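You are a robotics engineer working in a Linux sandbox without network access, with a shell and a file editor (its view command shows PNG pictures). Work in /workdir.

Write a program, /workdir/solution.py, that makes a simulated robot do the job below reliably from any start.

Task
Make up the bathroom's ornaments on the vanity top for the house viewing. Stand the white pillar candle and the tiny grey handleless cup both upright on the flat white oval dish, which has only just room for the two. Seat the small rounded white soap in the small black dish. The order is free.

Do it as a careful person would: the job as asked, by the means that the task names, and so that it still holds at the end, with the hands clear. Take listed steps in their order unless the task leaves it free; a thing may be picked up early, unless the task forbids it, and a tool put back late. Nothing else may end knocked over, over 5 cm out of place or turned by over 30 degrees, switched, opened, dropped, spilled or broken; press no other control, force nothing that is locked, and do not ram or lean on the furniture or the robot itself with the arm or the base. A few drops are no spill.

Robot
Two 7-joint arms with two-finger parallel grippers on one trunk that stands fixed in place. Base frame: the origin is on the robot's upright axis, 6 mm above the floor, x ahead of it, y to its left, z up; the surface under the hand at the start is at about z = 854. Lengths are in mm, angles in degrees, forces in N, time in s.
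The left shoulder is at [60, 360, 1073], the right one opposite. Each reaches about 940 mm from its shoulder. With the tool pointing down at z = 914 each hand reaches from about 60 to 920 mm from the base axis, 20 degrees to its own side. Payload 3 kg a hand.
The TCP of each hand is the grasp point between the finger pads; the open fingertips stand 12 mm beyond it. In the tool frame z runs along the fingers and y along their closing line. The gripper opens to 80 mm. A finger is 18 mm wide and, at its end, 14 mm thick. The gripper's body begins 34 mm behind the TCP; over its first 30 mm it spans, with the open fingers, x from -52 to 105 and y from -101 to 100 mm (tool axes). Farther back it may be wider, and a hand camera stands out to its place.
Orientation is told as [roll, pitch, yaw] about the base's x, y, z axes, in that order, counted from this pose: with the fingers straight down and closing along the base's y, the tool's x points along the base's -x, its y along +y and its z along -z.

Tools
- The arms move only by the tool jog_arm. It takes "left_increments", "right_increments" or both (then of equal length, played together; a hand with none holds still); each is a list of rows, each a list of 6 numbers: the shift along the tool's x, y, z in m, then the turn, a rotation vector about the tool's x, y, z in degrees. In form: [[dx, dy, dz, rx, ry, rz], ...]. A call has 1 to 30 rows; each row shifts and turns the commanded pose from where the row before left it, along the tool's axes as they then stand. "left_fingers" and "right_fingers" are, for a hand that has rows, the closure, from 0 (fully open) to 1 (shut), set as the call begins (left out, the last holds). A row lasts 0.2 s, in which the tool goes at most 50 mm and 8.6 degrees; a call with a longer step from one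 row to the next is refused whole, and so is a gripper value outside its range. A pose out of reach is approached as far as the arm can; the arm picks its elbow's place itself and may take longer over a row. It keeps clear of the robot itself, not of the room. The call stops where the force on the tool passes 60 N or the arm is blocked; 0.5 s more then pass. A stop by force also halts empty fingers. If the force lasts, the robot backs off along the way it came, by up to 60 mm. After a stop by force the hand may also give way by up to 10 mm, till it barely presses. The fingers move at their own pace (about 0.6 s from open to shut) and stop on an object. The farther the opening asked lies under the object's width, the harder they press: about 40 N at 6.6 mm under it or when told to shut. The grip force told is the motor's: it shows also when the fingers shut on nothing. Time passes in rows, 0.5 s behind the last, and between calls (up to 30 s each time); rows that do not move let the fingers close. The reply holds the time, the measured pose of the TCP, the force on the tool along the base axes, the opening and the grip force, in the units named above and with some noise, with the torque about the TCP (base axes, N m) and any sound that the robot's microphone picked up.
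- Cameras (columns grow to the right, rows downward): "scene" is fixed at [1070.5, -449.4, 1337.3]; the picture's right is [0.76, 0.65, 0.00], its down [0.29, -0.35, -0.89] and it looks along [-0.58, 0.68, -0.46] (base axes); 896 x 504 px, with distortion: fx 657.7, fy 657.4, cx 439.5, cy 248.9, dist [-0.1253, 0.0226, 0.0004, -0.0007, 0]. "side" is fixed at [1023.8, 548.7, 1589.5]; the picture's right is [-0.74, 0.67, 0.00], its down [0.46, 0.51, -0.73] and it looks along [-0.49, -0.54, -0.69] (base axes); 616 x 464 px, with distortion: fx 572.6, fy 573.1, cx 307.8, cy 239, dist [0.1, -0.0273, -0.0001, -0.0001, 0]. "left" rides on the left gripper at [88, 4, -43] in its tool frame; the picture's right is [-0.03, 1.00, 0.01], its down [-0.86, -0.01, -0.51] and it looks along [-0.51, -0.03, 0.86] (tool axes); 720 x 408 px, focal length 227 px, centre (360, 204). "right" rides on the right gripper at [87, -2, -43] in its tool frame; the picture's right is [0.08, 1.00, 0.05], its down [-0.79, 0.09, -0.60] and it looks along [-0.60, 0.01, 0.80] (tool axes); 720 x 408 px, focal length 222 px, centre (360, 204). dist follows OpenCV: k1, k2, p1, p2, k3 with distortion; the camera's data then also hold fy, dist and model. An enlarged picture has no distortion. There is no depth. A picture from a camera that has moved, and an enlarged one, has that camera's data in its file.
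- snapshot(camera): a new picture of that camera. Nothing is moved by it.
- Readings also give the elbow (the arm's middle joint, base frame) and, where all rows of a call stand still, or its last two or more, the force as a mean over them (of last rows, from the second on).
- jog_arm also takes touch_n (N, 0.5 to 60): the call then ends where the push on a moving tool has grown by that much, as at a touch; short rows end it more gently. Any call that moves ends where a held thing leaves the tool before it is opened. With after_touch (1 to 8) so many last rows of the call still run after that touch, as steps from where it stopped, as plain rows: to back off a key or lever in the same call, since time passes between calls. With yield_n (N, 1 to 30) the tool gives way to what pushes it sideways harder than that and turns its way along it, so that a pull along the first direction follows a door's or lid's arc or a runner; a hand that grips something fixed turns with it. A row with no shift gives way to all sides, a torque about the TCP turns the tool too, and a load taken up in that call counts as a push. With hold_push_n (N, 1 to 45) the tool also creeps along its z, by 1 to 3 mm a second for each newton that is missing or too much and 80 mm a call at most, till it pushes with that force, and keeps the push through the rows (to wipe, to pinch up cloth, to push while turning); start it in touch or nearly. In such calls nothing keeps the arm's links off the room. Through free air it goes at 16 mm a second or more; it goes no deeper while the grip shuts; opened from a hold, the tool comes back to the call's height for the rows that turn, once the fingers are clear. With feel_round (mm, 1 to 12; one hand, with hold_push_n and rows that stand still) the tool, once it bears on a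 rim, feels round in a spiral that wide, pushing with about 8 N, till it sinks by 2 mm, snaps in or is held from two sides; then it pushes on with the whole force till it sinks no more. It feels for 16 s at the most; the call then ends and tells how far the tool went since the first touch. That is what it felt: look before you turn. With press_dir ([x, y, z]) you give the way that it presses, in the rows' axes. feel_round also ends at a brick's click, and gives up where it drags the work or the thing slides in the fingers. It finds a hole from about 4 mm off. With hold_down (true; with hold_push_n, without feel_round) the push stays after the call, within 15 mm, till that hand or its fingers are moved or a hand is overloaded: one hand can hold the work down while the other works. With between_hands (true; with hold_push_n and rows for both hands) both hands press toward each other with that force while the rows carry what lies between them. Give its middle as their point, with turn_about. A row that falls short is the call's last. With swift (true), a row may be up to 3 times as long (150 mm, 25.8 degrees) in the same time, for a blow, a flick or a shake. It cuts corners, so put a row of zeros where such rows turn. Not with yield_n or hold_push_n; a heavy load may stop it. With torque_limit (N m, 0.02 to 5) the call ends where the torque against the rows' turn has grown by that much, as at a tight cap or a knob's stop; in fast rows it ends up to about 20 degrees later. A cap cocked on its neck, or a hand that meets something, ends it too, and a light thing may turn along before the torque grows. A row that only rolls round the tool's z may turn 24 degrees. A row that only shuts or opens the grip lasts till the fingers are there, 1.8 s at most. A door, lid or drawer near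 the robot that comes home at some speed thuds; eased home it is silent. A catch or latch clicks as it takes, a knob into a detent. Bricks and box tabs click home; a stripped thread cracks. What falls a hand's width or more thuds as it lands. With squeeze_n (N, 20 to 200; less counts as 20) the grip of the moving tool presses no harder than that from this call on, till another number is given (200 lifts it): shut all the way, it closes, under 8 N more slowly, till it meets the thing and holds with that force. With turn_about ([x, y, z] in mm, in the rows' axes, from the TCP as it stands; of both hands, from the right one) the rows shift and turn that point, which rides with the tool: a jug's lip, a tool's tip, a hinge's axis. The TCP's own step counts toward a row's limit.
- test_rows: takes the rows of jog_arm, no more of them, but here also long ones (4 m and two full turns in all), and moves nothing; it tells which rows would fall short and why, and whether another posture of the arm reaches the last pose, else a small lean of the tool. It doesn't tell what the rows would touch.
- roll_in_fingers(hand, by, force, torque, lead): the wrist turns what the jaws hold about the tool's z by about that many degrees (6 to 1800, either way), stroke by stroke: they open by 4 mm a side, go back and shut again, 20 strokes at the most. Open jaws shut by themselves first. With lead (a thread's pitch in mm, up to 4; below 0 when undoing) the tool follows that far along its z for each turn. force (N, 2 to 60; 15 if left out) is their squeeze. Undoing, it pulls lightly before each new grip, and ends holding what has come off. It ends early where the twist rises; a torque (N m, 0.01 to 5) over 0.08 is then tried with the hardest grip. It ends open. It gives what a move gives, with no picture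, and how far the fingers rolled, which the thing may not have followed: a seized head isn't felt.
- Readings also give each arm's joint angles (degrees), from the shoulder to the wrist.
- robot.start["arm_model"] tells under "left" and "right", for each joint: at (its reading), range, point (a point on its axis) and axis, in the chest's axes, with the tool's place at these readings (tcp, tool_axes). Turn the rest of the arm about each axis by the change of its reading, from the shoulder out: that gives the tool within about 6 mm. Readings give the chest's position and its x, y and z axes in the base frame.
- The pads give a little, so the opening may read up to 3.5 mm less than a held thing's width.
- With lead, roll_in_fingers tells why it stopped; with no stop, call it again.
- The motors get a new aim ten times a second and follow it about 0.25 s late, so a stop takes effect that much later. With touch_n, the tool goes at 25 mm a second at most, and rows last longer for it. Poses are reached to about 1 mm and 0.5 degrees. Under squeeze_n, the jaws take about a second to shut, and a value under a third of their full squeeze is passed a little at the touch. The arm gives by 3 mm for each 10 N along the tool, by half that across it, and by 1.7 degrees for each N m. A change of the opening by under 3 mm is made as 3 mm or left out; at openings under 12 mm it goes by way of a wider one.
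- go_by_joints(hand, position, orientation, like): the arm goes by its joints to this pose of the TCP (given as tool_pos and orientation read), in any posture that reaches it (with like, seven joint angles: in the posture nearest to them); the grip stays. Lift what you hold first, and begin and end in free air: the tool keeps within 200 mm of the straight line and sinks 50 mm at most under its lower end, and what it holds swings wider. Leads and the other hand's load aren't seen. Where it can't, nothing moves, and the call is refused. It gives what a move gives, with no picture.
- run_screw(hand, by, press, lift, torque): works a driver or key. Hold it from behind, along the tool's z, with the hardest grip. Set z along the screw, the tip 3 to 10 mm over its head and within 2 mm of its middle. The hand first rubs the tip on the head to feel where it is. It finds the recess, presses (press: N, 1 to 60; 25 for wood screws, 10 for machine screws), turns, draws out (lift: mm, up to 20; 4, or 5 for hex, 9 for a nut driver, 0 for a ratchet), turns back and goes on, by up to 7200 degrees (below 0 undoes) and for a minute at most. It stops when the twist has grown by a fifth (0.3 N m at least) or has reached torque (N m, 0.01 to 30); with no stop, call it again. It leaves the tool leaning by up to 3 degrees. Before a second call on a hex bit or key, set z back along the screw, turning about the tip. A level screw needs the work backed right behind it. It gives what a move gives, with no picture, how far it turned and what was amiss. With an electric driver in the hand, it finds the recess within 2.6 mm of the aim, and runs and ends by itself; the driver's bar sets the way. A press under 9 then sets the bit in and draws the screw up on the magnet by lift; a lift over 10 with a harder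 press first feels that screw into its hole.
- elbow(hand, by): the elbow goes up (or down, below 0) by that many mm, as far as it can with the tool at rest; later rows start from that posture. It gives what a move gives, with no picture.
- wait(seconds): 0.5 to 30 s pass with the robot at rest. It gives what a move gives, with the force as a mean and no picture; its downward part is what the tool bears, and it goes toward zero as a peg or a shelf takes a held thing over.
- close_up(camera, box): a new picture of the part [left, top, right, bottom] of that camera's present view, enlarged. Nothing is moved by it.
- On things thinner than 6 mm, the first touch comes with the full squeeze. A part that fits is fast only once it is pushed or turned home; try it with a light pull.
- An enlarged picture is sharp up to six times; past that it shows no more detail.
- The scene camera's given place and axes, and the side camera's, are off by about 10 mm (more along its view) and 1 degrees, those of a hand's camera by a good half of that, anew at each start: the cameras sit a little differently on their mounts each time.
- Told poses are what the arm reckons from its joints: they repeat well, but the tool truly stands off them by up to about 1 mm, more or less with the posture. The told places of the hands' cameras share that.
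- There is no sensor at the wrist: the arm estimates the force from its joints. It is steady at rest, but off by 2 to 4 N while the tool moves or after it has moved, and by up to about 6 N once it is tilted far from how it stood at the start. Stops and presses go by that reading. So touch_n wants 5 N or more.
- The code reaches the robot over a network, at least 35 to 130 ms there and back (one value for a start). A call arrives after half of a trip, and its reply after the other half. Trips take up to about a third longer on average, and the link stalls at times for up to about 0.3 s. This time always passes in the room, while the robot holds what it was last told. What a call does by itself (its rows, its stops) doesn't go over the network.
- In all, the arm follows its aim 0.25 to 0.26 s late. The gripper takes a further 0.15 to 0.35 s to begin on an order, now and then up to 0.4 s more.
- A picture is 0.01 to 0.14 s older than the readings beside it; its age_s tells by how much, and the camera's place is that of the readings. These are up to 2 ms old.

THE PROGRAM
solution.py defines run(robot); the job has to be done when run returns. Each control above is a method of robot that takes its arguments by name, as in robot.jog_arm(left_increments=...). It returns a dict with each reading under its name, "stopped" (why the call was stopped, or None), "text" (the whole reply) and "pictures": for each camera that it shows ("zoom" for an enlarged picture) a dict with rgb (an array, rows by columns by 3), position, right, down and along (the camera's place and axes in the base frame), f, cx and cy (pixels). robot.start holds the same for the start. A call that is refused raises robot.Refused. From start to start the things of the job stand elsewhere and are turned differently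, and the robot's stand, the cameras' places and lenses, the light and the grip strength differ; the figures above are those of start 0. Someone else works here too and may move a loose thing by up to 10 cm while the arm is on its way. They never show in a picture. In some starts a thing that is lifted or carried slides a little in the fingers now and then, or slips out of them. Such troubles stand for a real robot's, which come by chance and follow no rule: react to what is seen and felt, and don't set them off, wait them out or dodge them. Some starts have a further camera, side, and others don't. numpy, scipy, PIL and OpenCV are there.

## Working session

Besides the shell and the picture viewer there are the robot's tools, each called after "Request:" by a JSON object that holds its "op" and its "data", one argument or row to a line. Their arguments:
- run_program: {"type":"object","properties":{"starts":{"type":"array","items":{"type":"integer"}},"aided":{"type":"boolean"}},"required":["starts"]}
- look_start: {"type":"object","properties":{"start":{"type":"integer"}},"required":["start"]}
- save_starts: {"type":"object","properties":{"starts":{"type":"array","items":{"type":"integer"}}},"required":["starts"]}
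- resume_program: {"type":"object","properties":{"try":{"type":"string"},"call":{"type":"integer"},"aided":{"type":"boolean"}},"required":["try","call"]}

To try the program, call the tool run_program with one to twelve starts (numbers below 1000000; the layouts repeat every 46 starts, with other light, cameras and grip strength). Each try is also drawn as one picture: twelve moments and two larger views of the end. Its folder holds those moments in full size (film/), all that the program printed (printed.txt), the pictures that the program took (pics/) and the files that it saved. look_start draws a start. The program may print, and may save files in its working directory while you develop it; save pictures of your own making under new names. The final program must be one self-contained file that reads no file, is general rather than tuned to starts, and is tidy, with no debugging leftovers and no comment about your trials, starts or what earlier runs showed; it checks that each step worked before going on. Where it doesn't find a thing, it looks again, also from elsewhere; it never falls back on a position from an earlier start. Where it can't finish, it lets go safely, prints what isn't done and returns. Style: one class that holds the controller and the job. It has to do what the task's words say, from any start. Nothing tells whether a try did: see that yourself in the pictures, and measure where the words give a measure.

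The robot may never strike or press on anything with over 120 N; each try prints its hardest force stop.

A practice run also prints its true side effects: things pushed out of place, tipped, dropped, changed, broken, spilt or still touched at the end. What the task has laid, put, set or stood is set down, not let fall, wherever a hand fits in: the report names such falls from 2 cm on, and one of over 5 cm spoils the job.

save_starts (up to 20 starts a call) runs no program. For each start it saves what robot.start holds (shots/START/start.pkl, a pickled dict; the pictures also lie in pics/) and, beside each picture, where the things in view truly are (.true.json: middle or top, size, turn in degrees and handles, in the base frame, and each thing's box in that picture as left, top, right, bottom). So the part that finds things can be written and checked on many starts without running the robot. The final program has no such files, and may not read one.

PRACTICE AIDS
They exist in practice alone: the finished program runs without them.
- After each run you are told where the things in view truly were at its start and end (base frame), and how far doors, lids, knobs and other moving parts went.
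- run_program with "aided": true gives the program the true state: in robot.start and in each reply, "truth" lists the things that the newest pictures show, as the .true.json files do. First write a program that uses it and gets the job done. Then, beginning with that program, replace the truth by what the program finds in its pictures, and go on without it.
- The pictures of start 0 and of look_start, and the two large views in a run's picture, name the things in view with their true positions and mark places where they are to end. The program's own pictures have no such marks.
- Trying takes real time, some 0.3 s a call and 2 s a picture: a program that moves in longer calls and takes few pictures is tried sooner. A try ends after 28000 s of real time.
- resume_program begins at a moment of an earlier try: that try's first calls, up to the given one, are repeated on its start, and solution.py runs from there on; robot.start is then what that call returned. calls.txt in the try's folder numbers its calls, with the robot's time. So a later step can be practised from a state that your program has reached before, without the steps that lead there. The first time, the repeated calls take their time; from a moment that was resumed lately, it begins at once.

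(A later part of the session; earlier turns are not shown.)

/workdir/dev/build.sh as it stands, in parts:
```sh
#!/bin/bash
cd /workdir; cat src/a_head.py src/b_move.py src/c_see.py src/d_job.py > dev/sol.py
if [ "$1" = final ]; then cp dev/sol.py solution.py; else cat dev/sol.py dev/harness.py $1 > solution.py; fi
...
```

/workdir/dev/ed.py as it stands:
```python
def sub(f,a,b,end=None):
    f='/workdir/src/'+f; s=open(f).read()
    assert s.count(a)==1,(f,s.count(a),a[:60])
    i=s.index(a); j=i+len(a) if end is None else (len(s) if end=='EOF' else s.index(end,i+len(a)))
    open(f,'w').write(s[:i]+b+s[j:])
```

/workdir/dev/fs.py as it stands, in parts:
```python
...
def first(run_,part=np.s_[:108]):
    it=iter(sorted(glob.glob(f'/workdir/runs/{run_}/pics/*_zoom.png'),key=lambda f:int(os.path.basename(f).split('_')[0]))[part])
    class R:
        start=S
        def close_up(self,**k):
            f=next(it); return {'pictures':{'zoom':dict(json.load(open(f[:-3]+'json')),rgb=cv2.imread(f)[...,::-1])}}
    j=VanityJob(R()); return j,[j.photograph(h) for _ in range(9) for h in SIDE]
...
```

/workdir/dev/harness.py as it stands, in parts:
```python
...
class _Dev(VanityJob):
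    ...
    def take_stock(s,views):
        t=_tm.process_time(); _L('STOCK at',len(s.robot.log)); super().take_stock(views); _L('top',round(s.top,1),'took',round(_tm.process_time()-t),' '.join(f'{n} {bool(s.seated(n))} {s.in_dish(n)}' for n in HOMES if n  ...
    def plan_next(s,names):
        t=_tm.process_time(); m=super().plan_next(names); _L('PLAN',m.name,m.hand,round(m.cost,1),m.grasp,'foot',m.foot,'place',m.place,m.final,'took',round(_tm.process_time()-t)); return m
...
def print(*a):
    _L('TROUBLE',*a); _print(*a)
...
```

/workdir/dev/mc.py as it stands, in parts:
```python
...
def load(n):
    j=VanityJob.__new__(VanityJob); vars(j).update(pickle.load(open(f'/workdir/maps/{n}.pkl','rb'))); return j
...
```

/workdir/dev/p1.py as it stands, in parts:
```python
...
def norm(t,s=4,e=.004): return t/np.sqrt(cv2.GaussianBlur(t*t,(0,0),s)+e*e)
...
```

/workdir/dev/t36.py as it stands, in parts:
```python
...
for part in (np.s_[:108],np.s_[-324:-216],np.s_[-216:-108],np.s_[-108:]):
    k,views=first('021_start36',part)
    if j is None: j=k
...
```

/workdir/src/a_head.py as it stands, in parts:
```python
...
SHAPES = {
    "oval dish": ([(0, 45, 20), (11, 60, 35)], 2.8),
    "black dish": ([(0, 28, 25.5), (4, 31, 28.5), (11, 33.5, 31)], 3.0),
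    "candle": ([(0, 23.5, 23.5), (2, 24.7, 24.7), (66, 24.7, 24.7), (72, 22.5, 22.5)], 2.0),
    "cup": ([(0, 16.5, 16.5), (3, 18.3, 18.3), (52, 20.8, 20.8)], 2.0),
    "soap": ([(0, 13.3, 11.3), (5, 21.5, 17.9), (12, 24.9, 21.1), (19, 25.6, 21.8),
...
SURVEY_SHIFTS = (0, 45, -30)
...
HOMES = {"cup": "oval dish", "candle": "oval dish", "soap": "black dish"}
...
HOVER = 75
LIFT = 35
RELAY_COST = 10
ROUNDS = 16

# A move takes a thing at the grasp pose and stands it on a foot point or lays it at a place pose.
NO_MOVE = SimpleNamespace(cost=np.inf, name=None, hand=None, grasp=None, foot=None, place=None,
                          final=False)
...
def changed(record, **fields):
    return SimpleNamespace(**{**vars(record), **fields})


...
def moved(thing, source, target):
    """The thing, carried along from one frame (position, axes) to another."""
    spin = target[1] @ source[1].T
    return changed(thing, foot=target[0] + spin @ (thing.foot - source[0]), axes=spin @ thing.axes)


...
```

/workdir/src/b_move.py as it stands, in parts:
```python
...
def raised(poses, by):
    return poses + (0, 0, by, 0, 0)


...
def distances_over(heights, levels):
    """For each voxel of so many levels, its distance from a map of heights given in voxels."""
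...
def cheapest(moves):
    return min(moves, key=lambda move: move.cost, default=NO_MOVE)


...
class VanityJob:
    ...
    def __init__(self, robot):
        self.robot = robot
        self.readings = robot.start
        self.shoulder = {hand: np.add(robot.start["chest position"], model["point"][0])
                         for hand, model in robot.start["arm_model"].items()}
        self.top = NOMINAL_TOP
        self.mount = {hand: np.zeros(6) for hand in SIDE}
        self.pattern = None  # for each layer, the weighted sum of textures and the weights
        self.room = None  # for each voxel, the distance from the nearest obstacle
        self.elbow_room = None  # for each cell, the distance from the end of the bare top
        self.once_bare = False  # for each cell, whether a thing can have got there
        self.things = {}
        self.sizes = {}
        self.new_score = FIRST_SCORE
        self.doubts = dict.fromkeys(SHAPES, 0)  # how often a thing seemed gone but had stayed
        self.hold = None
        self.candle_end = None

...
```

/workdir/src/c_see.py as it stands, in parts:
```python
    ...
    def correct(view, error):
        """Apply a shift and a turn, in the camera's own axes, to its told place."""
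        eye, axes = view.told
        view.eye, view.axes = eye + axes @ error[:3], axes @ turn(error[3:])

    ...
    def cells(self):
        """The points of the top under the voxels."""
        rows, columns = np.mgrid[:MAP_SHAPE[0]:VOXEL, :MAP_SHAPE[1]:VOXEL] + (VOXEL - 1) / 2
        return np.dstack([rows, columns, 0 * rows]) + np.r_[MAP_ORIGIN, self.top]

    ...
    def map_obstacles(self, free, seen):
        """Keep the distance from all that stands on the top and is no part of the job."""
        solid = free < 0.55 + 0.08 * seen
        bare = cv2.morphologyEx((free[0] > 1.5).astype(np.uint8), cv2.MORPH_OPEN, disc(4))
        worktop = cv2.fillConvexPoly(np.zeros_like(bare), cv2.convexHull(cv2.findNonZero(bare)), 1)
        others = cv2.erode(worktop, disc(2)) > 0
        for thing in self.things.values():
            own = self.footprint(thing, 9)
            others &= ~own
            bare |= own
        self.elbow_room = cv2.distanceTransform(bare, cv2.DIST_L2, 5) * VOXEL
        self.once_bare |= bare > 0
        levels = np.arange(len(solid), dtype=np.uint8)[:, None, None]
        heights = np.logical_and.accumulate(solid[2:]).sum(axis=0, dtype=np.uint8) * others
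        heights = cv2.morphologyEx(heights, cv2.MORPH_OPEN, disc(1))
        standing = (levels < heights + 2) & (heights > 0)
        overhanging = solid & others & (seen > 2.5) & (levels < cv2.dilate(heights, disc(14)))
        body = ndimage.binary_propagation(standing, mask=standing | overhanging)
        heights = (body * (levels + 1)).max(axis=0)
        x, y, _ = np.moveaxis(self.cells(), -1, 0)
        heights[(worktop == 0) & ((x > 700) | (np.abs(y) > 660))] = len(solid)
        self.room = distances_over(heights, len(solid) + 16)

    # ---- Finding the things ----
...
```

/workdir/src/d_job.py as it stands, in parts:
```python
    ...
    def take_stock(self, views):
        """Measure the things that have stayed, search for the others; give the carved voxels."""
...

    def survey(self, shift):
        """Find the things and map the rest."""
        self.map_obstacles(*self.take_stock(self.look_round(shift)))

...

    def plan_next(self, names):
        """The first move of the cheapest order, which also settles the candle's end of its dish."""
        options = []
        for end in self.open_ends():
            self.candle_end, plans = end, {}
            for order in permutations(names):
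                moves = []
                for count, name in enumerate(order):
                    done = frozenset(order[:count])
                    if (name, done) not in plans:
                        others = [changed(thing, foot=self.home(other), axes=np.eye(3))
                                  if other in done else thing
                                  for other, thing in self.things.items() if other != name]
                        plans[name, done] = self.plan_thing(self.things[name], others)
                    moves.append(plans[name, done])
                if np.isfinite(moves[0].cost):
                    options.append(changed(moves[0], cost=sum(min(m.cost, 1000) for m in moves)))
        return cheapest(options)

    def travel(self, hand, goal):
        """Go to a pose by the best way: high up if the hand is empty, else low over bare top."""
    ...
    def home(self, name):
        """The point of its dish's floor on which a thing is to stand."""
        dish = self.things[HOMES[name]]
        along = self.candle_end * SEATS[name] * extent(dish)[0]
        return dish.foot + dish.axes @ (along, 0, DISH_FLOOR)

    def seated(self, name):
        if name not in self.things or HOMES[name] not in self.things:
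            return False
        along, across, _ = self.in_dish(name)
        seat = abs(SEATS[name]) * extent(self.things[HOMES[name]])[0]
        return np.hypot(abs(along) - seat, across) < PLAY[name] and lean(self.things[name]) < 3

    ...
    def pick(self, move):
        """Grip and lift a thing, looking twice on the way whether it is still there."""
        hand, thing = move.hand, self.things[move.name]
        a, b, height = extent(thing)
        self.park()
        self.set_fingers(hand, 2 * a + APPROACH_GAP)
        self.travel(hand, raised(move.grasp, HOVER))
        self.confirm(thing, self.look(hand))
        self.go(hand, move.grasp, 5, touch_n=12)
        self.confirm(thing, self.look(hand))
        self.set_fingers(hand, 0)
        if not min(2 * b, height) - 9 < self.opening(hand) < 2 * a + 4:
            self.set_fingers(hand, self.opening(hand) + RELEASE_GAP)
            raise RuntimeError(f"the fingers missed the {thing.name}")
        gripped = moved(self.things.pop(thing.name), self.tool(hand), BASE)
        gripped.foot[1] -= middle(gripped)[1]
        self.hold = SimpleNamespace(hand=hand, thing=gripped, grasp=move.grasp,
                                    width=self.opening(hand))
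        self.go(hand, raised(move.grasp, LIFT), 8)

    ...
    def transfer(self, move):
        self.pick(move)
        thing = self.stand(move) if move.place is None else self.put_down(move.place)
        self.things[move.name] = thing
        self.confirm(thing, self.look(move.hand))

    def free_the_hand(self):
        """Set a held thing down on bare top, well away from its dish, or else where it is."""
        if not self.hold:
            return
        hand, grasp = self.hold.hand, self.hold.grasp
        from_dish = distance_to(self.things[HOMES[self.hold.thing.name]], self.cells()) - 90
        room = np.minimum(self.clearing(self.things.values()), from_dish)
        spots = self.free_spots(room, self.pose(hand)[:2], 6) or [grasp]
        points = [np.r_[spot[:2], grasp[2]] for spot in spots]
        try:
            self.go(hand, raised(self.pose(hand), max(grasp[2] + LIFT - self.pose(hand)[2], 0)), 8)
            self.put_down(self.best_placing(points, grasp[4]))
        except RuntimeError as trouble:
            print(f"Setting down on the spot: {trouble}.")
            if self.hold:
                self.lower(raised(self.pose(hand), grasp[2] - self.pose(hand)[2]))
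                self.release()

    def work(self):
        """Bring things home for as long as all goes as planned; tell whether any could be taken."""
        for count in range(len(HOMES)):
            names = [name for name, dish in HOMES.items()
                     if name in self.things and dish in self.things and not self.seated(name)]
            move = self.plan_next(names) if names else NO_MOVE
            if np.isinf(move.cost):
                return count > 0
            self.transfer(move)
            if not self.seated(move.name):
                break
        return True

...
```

```bash
cd /workdir && cat > dev/e_.py <<'EOF'
from ed import sub
sub('a_head.py','''RELAY_COST = 10
''','''RELAY_COST = 10
STUCK_COST = 1000  # added to an order for each thing that it cannot bring home
''')
sub('b_move.py','''        self.room = None  #''','''        self.maps = []  # the obstacles' heights, from each survey since a hand last went down
        self.room = None  #''')
sub('c_see.py','''        """Keep the distance from all that stands on the top and is no part of the job."""
''','''        """Keep the distance from all that stands on the top and is no part of the job.

        Air that no view sees through counts as solid, so repeated surveys trim the obstacles.
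        """
''')
sub('c_see.py','''        self.room = distances_over(heights, len(solid) + 16)
''','''        self.maps.append(heights)
        self.room = distances_over(np.min(self.maps, axis=0), len(solid) + 16)
''')
sub('d_job.py','''    def survey(self, shift):
        """Find the things and map the rest."""
''','''    def survey(self):
        """Find the things and map the rest; when repeated, do so from other places."""
        shift = SURVEY_SHIFTS[len(self.maps) % len(SURVEY_SHIFTS)]
''')
sub('d_job.py','''    def plan_next(self, names):
''','''    def plan_next(self):
''')
sub('d_job.py','''        options = []
''','''        names = [name for name, dish in HOMES.items()
                 if name in self.things and dish in self.things and not self.seated(name)]
        options = []
''')
sub('d_job.py','''                if np.isfinite(moves[0].cost):
''','''                if moves and np.isfinite(moves[0].cost):
                    cost = sum(min(move.cost, STUCK_COST) for move in moves)
                    options.append(changed(moves[0], cost=cost))
''',end='        return cheapest(options)')
sub('d_job.py','''        self.travel(hand, raised(move.grasp, HOVER))
''','''        self.travel(hand, raised(move.grasp, HOVER))
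        self.maps.clear()
''')
sub('d_job.py','''    def work(self):
''','''    def work(self, move):
        """Make a move, and further ones for as long as each brings a thing home."""
        while np.isfinite(move.cost):
            self.transfer(move)
            move = self.plan_next() if self.seated(move.name) else NO_MOVE

    def run(self):
        """Survey and work in turn, till a survey shows everything in place.

        While a thing is missing or out of reach, look from all places before doing the rest.
        """
        for remaining in reversed(range(ROUNDS)):
            try:
                self.free_the_hand()
                self.survey()
                if all(map(self.seated, HOMES)) or not remaining:
                    break
                move, thorough = self.plan_next(), len(self.maps) >= len(SURVEY_SHIFTS)
                if thorough and np.isinf(move.cost):
                    break
                if thorough or (len(self.things) == len(SHAPES) and move.cost < STUCK_COST):
                    self.work(move)
''',end='            except RuntimeError as trouble:\n                print(f"Looking')
EOF
(cd dev && python3 e_.py) && python3 - <<'EOF'
s=open('/workdir/dev/harness.py').read()
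s=s.replace("super().take_stock(views);","r=super().take_stock(views);").replace("HOMES[n] in s.things))\n","HOMES[n] in s.things)); return r\n").replace("def plan_next(s,names)","def plan_next(s)").replace("plan_next(names)","plan_next()")
open('/workdir/dev/harness.py','w').write(s)
EOF
dev/build.sh final && awk 'length>100 {print FILENAME": "FNR": "$0}' solution.py; cd dev; python3 - <<'EOF'
from fs import *
j=None
for part in (np.s_[:108],np.s_[-216:-108],np.s_[-108:]):
    k,views=first('021_start36',part)
    if j is None: j=k
    else:
        for v in views: j.correct(v,j.mount[v.hand])
        for n,p in (('candle',(790,88)),('cup',(740,78))): j.things[n]=changed(j.things[n],foot=np.r_[p,j.top+4])
    j.map_obstacles(*j.take_stock(views)); m=j.plan_next()
    print({n:round(float(t.score),2) for n,t in j.things.items()},m.name,round(m.cost,1),m.grasp)
h=np.min(j.maps,axis=0).astype(int)*4; c=j.cells()
print('     ',*['%3d'%y for y in c[0,227:311:4,1]])
for r in list(range(54,82,4))+list(range(110,146,4)): print('%4d '%c[r,0,0],*['%3d'%v if v else '  .' for v in h[r,227:311:4]])
EOF
```

```text
{'black dish': 1.76, 'cup': 1.72, 'oval dish': 1.58, 'candle': 1.58, 'soap': 1.34} cup 1002.4 [ 726.31 -137.76  890.28   68.03  -20.  ]
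{'black dish': 1.84, 'cup': 1.68, 'oval dish': 1.58, 'candle': 1.48, 'soap': 1.31} soap 5.4 [812.54 328.54 883.37  80.31  10.  ]
{'black dish': 1.82, 'cup': 1.6, 'oval dish': 1.59, 'candle': 1.4, 'soap': 1.37} soap 5.5 [812.29 327.81 883.3   80.13  10.  ]
      209 225 241 257 273 289 305 321 337 353 369 385 401 417 433 449 465 481 497 513 529
 597    .   .   .   .   . 192   .   .   .   .   .   .   .   .   .   .   .   .   .   .   .
 613    .   . 152 188 196 196   .   .   .   .   .   .   .   .   .   .   .   .   .   .   .
 629    .   . 156 200 236 208 156   .   .   .   .   .   .   .   .   .   .   .   .   .   .
 645    .  24 160 212 224 232 160   .   .   .   .   .   .   .   .   .   .   .   .   .   .
 661    . 152 164 184 200 188 188   .   .   .   .   .   .   .   .   .   .   .   .   .   .
 677    .   .  20 152 168 184 156   .   .   .   .   .   .   .   .   .   .   .   .   .   .
 693    .   .   .   . 156 156   .   .   .   .   .   .   .   .   .   .   .   .   .   .   .
 821    .   .   .   .   .   .   .   .   .   .   .   .   .   .   .   .   .   .   .   .   .
 837    .   .   .   .   .   .   .   .   .   .   .   .   .   .   .   . 184 192 168 172 144
 853    .   .   .   .   .   .   .   .   .   .   .   .   .   .   . 188 204 272 260 236 252
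 869    .   .   .   .   .   .   .   .   .   .   .   .   .   . 132 180 204 272 272 272 256
 885    .   .   .   .   .   .   .   .   .   .   .   .   .  92 164 172 192 264 268 264 240
 901    .   .   .   .   .   .   .   .   .   .   .  92 144 168 152 164 176 232 240 232 212
 917    .   .   .   .   .   .   .   .   .   .   .   . 148 152 140 152 164 204 208 204 184
 933    .   .   .   .   .   .   .   .   .   .   .   .  84  88  84 120 152 180 176 176 160
 949    .   .   .   .   .   .   .   .   .  12   .   .   .   .   .  44  52 116 144 144 128
```

Request:
{"op": "run_program", "data": {
  "starts": [36,82,23,79]
}}

```text
start 36: the program ran to its end; ended at 548 s after 778 calls; force stops 0; side effects: none; picture: runs/022_start36/film.png
truly, at the start (base frame, mm): pillar candle middle [621.0, -13.0, 895.0], turned 88.0 degrees; oval candle dish middle [769.0, 84.0, 862.0], turned -171.0 degrees; votive cup middle [726.0, -138.0, 882.0], turned 75.0 degrees; guest soap middle [813.0, 328.0, 875.0], turned 88.0 degrees; guest soap dish top [630.0, 88.0, 860.0], turned -57.0 degrees; body lotion pump bottle pump middle [649.0, 279.0, 1055.0], slid to -0.0 (shut 0.0, open 13.0); body lotion pump bottle middle [645.0, 270.0, 945.0], turned -118.0 degrees; small soap dish middle [630.0, 88.0, 862.0], turned -57.0 degrees
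truly, at the end (base frame, mm): pillar candle middle [791.0, 87.0, 899.0], turned 85.0 degrees; oval candle dish middle [769.0, 84.0, 862.0], turned -171.0 degrees; votive cup middle [740.0, 78.0, 886.0], turned 77.0 degrees; guest soap middle [629.0, 88.0, 879.0], turned 78.0 degrees; guest soap dish top [630.0, 88.0, 860.0], turned -57.0 degrees; fan switch middle [322.0, -747.0, 1190.0], turned to -7.0 degrees (shut -7.0, open 7.0); body lotion pump bottle pump middle [649.0, 279.0, 1055.0], slid to -0.0 (shut 0.0, open 13.0); body lotion pump bottle middle [645.0, 270.0, 945.0], turned -118.0 degrees
truly, parts that move: body lotion pump bottle pump slides from 0 (shut) to 13 (open) mm: -0 at the start, -0 to -0 on the way, -0 at the end; hair dryer switch slides from 0 (shut) to 18 (open) mm: -0 at the start, -0 to -0 on the way, -0 at the end; top left vanity drawer slides from 0 (shut) to 615 (open) mm: 0 at the start, 0 to 0 on the way, 0 at the end; second left vanity drawer slides from 0 (shut) to 615 (open) mm: 0 at the start, 0 to 0 on the way, 0 at the end; top right vanity drawer slides from 0 (shut) to 615 (open) mm: 0 at the start, 0 to 0 on the way, 0 at the end; second right vanity drawer slides from 0 (shut) to 615 (open) mm: 0 at the start, 0 to 0 on the way, 0 at the end; fan switch turns from -7 (shut) to 7 (open) degrees: -7 at the start, -7 to -7 on the way, -7 at the end
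Looking again: the candle is not where it should be.

start 82: the program ran to its end; ended at 474 s after 698 calls; force stops 0; side effects: none; picture: runs/022_start82/film.png
truly, at the start (base frame, mm): pillar candle middle [621.0, -13.0, 895.0], turned 88.0 degrees; oval candle dish middle [769.0, 84.0, 862.0], turned -171.0 degrees; votive cup middle [726.0, -138.0, 882.0], turned 75.0 degrees; guest soap middle [813.0, 328.0, 875.0], turned 88.0 degrees; guest soap dish top [630.0, 88.0, 860.0], turned -57.0 degrees; body lotion pump bottle pump middle [649.0, 279.0, 1055.0], slid to -0.0 (shut 0.0, open 13.0); body lotion pump bottle middle [645.0, 270.0, 945.0], turned -118.0 degrees; small soap dish middle [630.0, 88.0, 862.0], turned -57.0 degrees
truly, at the end (base frame, mm): pillar candle middle [790.0, 88.0, 899.0], turned 86.0 degrees; oval candle dish middle [769.0, 84.0, 862.0], turned -171.0 degrees; votive cup middle [740.0, 79.0, 886.0], turned 77.0 degrees; guest soap middle [627.0, 90.0, 881.0], turned 103.0 degrees; guest soap dish top [629.0, 89.0, 860.0], turned -57.0 degrees; fan switch middle [322.0, -747.0, 1190.0], turned to -7.0 degrees (shut -7.0, open 7.0); body lotion pump bottle pump middle [649.0, 279.0, 1055.0], slid to -0.0 (shut 0.0, open 13.0); body lotion pump bottle middle [645.0, 270.0, 945.0], turned -118.0 degrees
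truly, parts that move: body lotion pump bottle pump slides from 0 (shut) to 13 (open) mm: -0 at the start, -0 to -0 on the way, -0 at the end; hair dryer switch slides from 0 (shut) to 18 (open) mm: -0 at the start, -0 to -0 on the way, -0 at the end; spray bottle trigger turns from 0 (shut) to 20 (open) degrees: -0 at the start, -0 to -0 on the way, -0 at the end; top left vanity drawer slides from 0 (shut) to 615 (open) mm: 0 at the start, 0 to 0 on the way, 0 at the end; second left vanity drawer slides from 0 (shut) to 615 (open) mm: 0 at the start, 0 to 0 on the way, 0 at the end; third left vanity drawer slides from 0 (shut) to 615 (open) mm: 0 at the start, 0 to 0 on the way, 0 at the end; top right vanity drawer slides from 0 (shut) to 615 (open) mm: 0 at the start, 0 to 0 on the way, 0 at the end; second right vanity drawer slides from 0 (shut) to 615 (open) mm: 0 at the start, 0 to 0 on the way, 0 at the end
Looking again: the soap slipped out of the fingers.
Looking again: the soap slipped out of the fingers.

start 23: the program ran to its end; ended at 276 s after 394 calls; force stops 0; side effects: none; picture: runs/022_start23/film.png
truly, at the start (base frame, mm): pillar candle middle [630.0, -44.0, 889.0], turned -28.0 degrees; oval candle dish middle [738.0, 14.0, 856.0], turned -164.0 degrees; votive cup middle [854.0, 193.0, 877.0], turned 163.0 degrees; guest soap middle [797.0, -296.0, 870.0], turned 28.0 degrees; guest soap dish top [806.0, -139.0, 855.0], turned 161.0 degrees; lid middle [691.0, 297.0, 1103.0], turned 160.0 degrees; toilet cleaner bottle middle [691.0, 297.0, 982.0], turned 160.0 degrees; toilet roll middle [657.0, -240.0, 898.0], turned 152.0 degrees; small soap dish middle [806.0, -139.0, 856.0], turned 161.0 degrees
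truly, at the end (base frame, mm): pillar candle middle [716.0, 8.0, 893.0], turned -45.0 degrees; oval candle dish middle [738.0, 13.0, 856.0], turned -164.0 degrees; votive cup middle [767.0, 22.0, 881.0], turned 94.0 degrees; guest soap middle [806.0, -140.0, 874.0], turned -8.0 degrees; guest soap dish top [806.0, -139.0, 855.0], turned 161.0 degrees; fan switch middle [254.0, -797.0, 1184.0], turned to -7.0 degrees (shut -7.0, open 7.0); lid middle [691.0, 297.0, 1103.0], turned 160.0 degrees; toilet cleaner bottle middle [691.0, 297.0, 982.0], turned 160.0 degrees
truly, parts that move: fan switch turns from -7 (shut) to 7 (open) degrees: -7 at the start, -7 to -7 on the way, -7 at the end; hair dryer switch slides from 0 (shut) to 18 (open) mm: -0 at the start, -0 to -0 on the way, -0 at the end; spray bottle trigger turns from 0 (shut) to 20 (open) degrees: -0 at the start, -0 to -0 on the way, -0 at the end; top left vanity drawer slides from 0 (shut) to 615 (open) mm: 0 at the start, 0 to 0 on the way, 0 at the end; second left vanity drawer slides from 0 (shut) to 615 (open) mm: 0 at the start, 0 to 0 on the way, 0 at the end; top right vanity drawer slides from 0 (shut) to 615 (open) mm: 0 at the start, 0 to 0 on the way, 0 at the end; second right vanity drawer slides from 0 (shut) to 615 (open) mm: 0 at the start, 0 to 0 on the way, 0 at the end

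start 79: the program ran to its end; ended at 489 s after 716 calls; force stops 0; side effects: none; picture: runs/022_start79/film.png
truly, at the start (base frame, mm): pillar candle middle [569.0, 140.0, 890.0], turned -56.0 degrees; oval candle dish middle [761.0, 71.0, 857.0], turned -81.0 degrees; votive cup middle [642.0, -29.0, 877.0], turned -89.0 degrees; guest soap middle [746.0, 229.0, 870.0], turned -5.0 degrees; guest soap dish top [794.0, -151.0, 855.0], turned 112.0 degrees; lid middle [657.0, -139.0, 981.0], turned 96.0 degrees; medicine bottle middle [657.0, -139.0, 919.0], turned 96.0 degrees; funnel middle [662.0, 409.0, 914.0], turned 41.0 degrees; small soap dish middle [794.0, -151.0, 857.0], turned 112.0 degrees; hair dryer middle [994.0, -270.0, 881.0], turned 97.0 degrees; hair dryer switch middle [1019.0, -310.0, 899.0], slid to -0.0 (shut 0.0, open 18.0)
truly, at the end (base frame, mm): pillar candle middle [758.0, 93.0, 894.0], turned -59.0 degrees; oval candle dish middle [761.0, 71.0, 857.0], turned -81.0 degrees; votive cup middle [764.0, 42.0, 881.0], turned -96.0 degrees; guest soap middle [793.0, -150.0, 874.0], turned 13.0 degrees; guest soap dish top [793.0, -151.0, 855.0], turned 112.0 degrees; fan switch middle [318.0, -730.0, 1185.0], turned to -7.0 degrees (shut -7.0, open 7.0); funnel middle [662.0, 409.0, 914.0], turned 41.0 degrees
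truly, parts that move: hair dryer switch slides from 0 (shut) to 18 (open) mm: -0 at the start, -0 to -0 on the way, -0 at the end; fan switch turns from -7 (shut) to 7 (open) degrees: -7 at the start, -7 to -7 on the way, -7 at the end; top left vanity drawer slides from 0 (shut) to 615 (open) mm: 0 at the start, 0 to 0 on the way, 0 at the end; second left vanity drawer slides from 0 (shut) to 615 (open) mm: 0 at the start, 0 to 0 on the way, 0 at the end; top right vanity drawer slides from 0 (shut) to 615 (open) mm: 0 at the start, 0 to 0 on the way, 0 at the end; third left vanity drawer slides from 0 (shut) to 615 (open) mm: 0 at the start, 0 to 0 on the way, 0 at the end; second right vanity drawer slides from 0 (shut) to 615 (open) mm: 0 at the start, 0 to 0 on the way, 0 at the end
Looking again: the candle slipped out of the fingers.
```

```bash
cd /workdir/dev && cat > endview.py <<'EOF'
"""Crops of the last survey's pictures round given points: endview.py OUT run x y z [run x y z ...]"""
import sys,glob,json,os,cv2,numpy as np
a=sys.argv[2:]; tiles=[]
for i in range(0,len(a),4):
    p=np.array(a[i+1:i+4],float); c=[]
    for f in sorted(glob.glob(f'/workdir/runs/{a[i]}/pics/*_zoom.json'),key=lambda f:int(os.path.basename(f).split('_')[0]))[-108:]:
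        m=json.load(open(f)); d=p-m['position']; r=np.array([m['right'],m['down'],m['along']])@d
        u,v=m['cx']+m['f']*r[0]/r[2],m['cy']+m['f']*r[1]/r[2]; k=m['f']*62/r[2]
        if r[2]>0 and k*.8<u<720-k*.8 and k*.7<v<408-k*.7: c.append((-r[2]/np.linalg.norm(d),f,u,v,k))
    for _,f,u,v,k in sorted(c)[:int(os.environ.get('N',1))]:
        tiles.append(cv2.resize(cv2.getRectSubPix(cv2.imread(f[:-4]+'png'),(int(2.3*k),int(2*k)),(u,v)),(230,200))); cv2.putText(tiles[-1],a[i][9:],(4,18),0,.6,(0,0,255),2)
tiles+=[0*tiles[0]]*(-len(tiles)%5)
cv2.imwrite(sys.argv[1],np.vstack([np.hstack(tiles[i:i+5]) for i in range(0,len(tiles),5)]))
EOF
N=3 python3 endview.py /tmp/e.png 022_start82 628 89 875 022_start36 629 88 875
```

```text
(no output)
```

View /tmp/e.png

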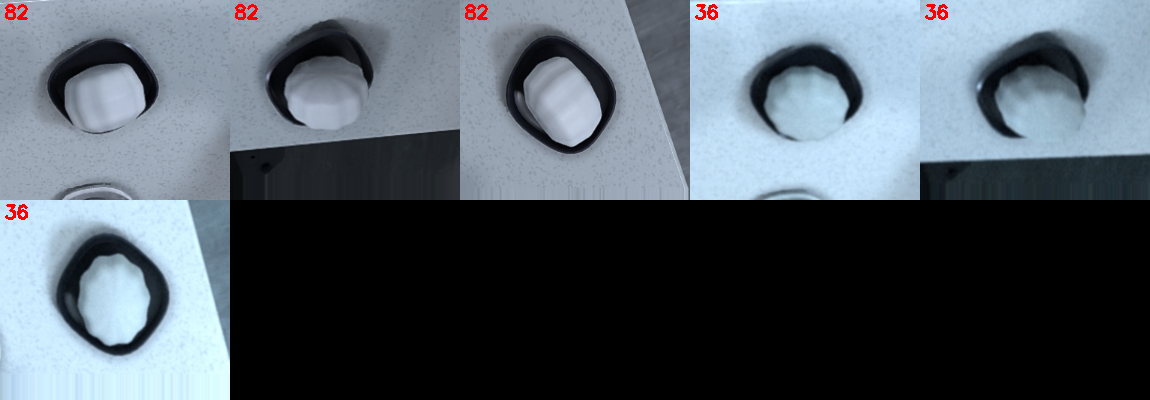

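```bash
cd /workdir && cp solution.py dev/sol_v022.py && md5sum solution.py
```

```text
e86457dba96109634d9902e3ccf05ce4  solution.py
```

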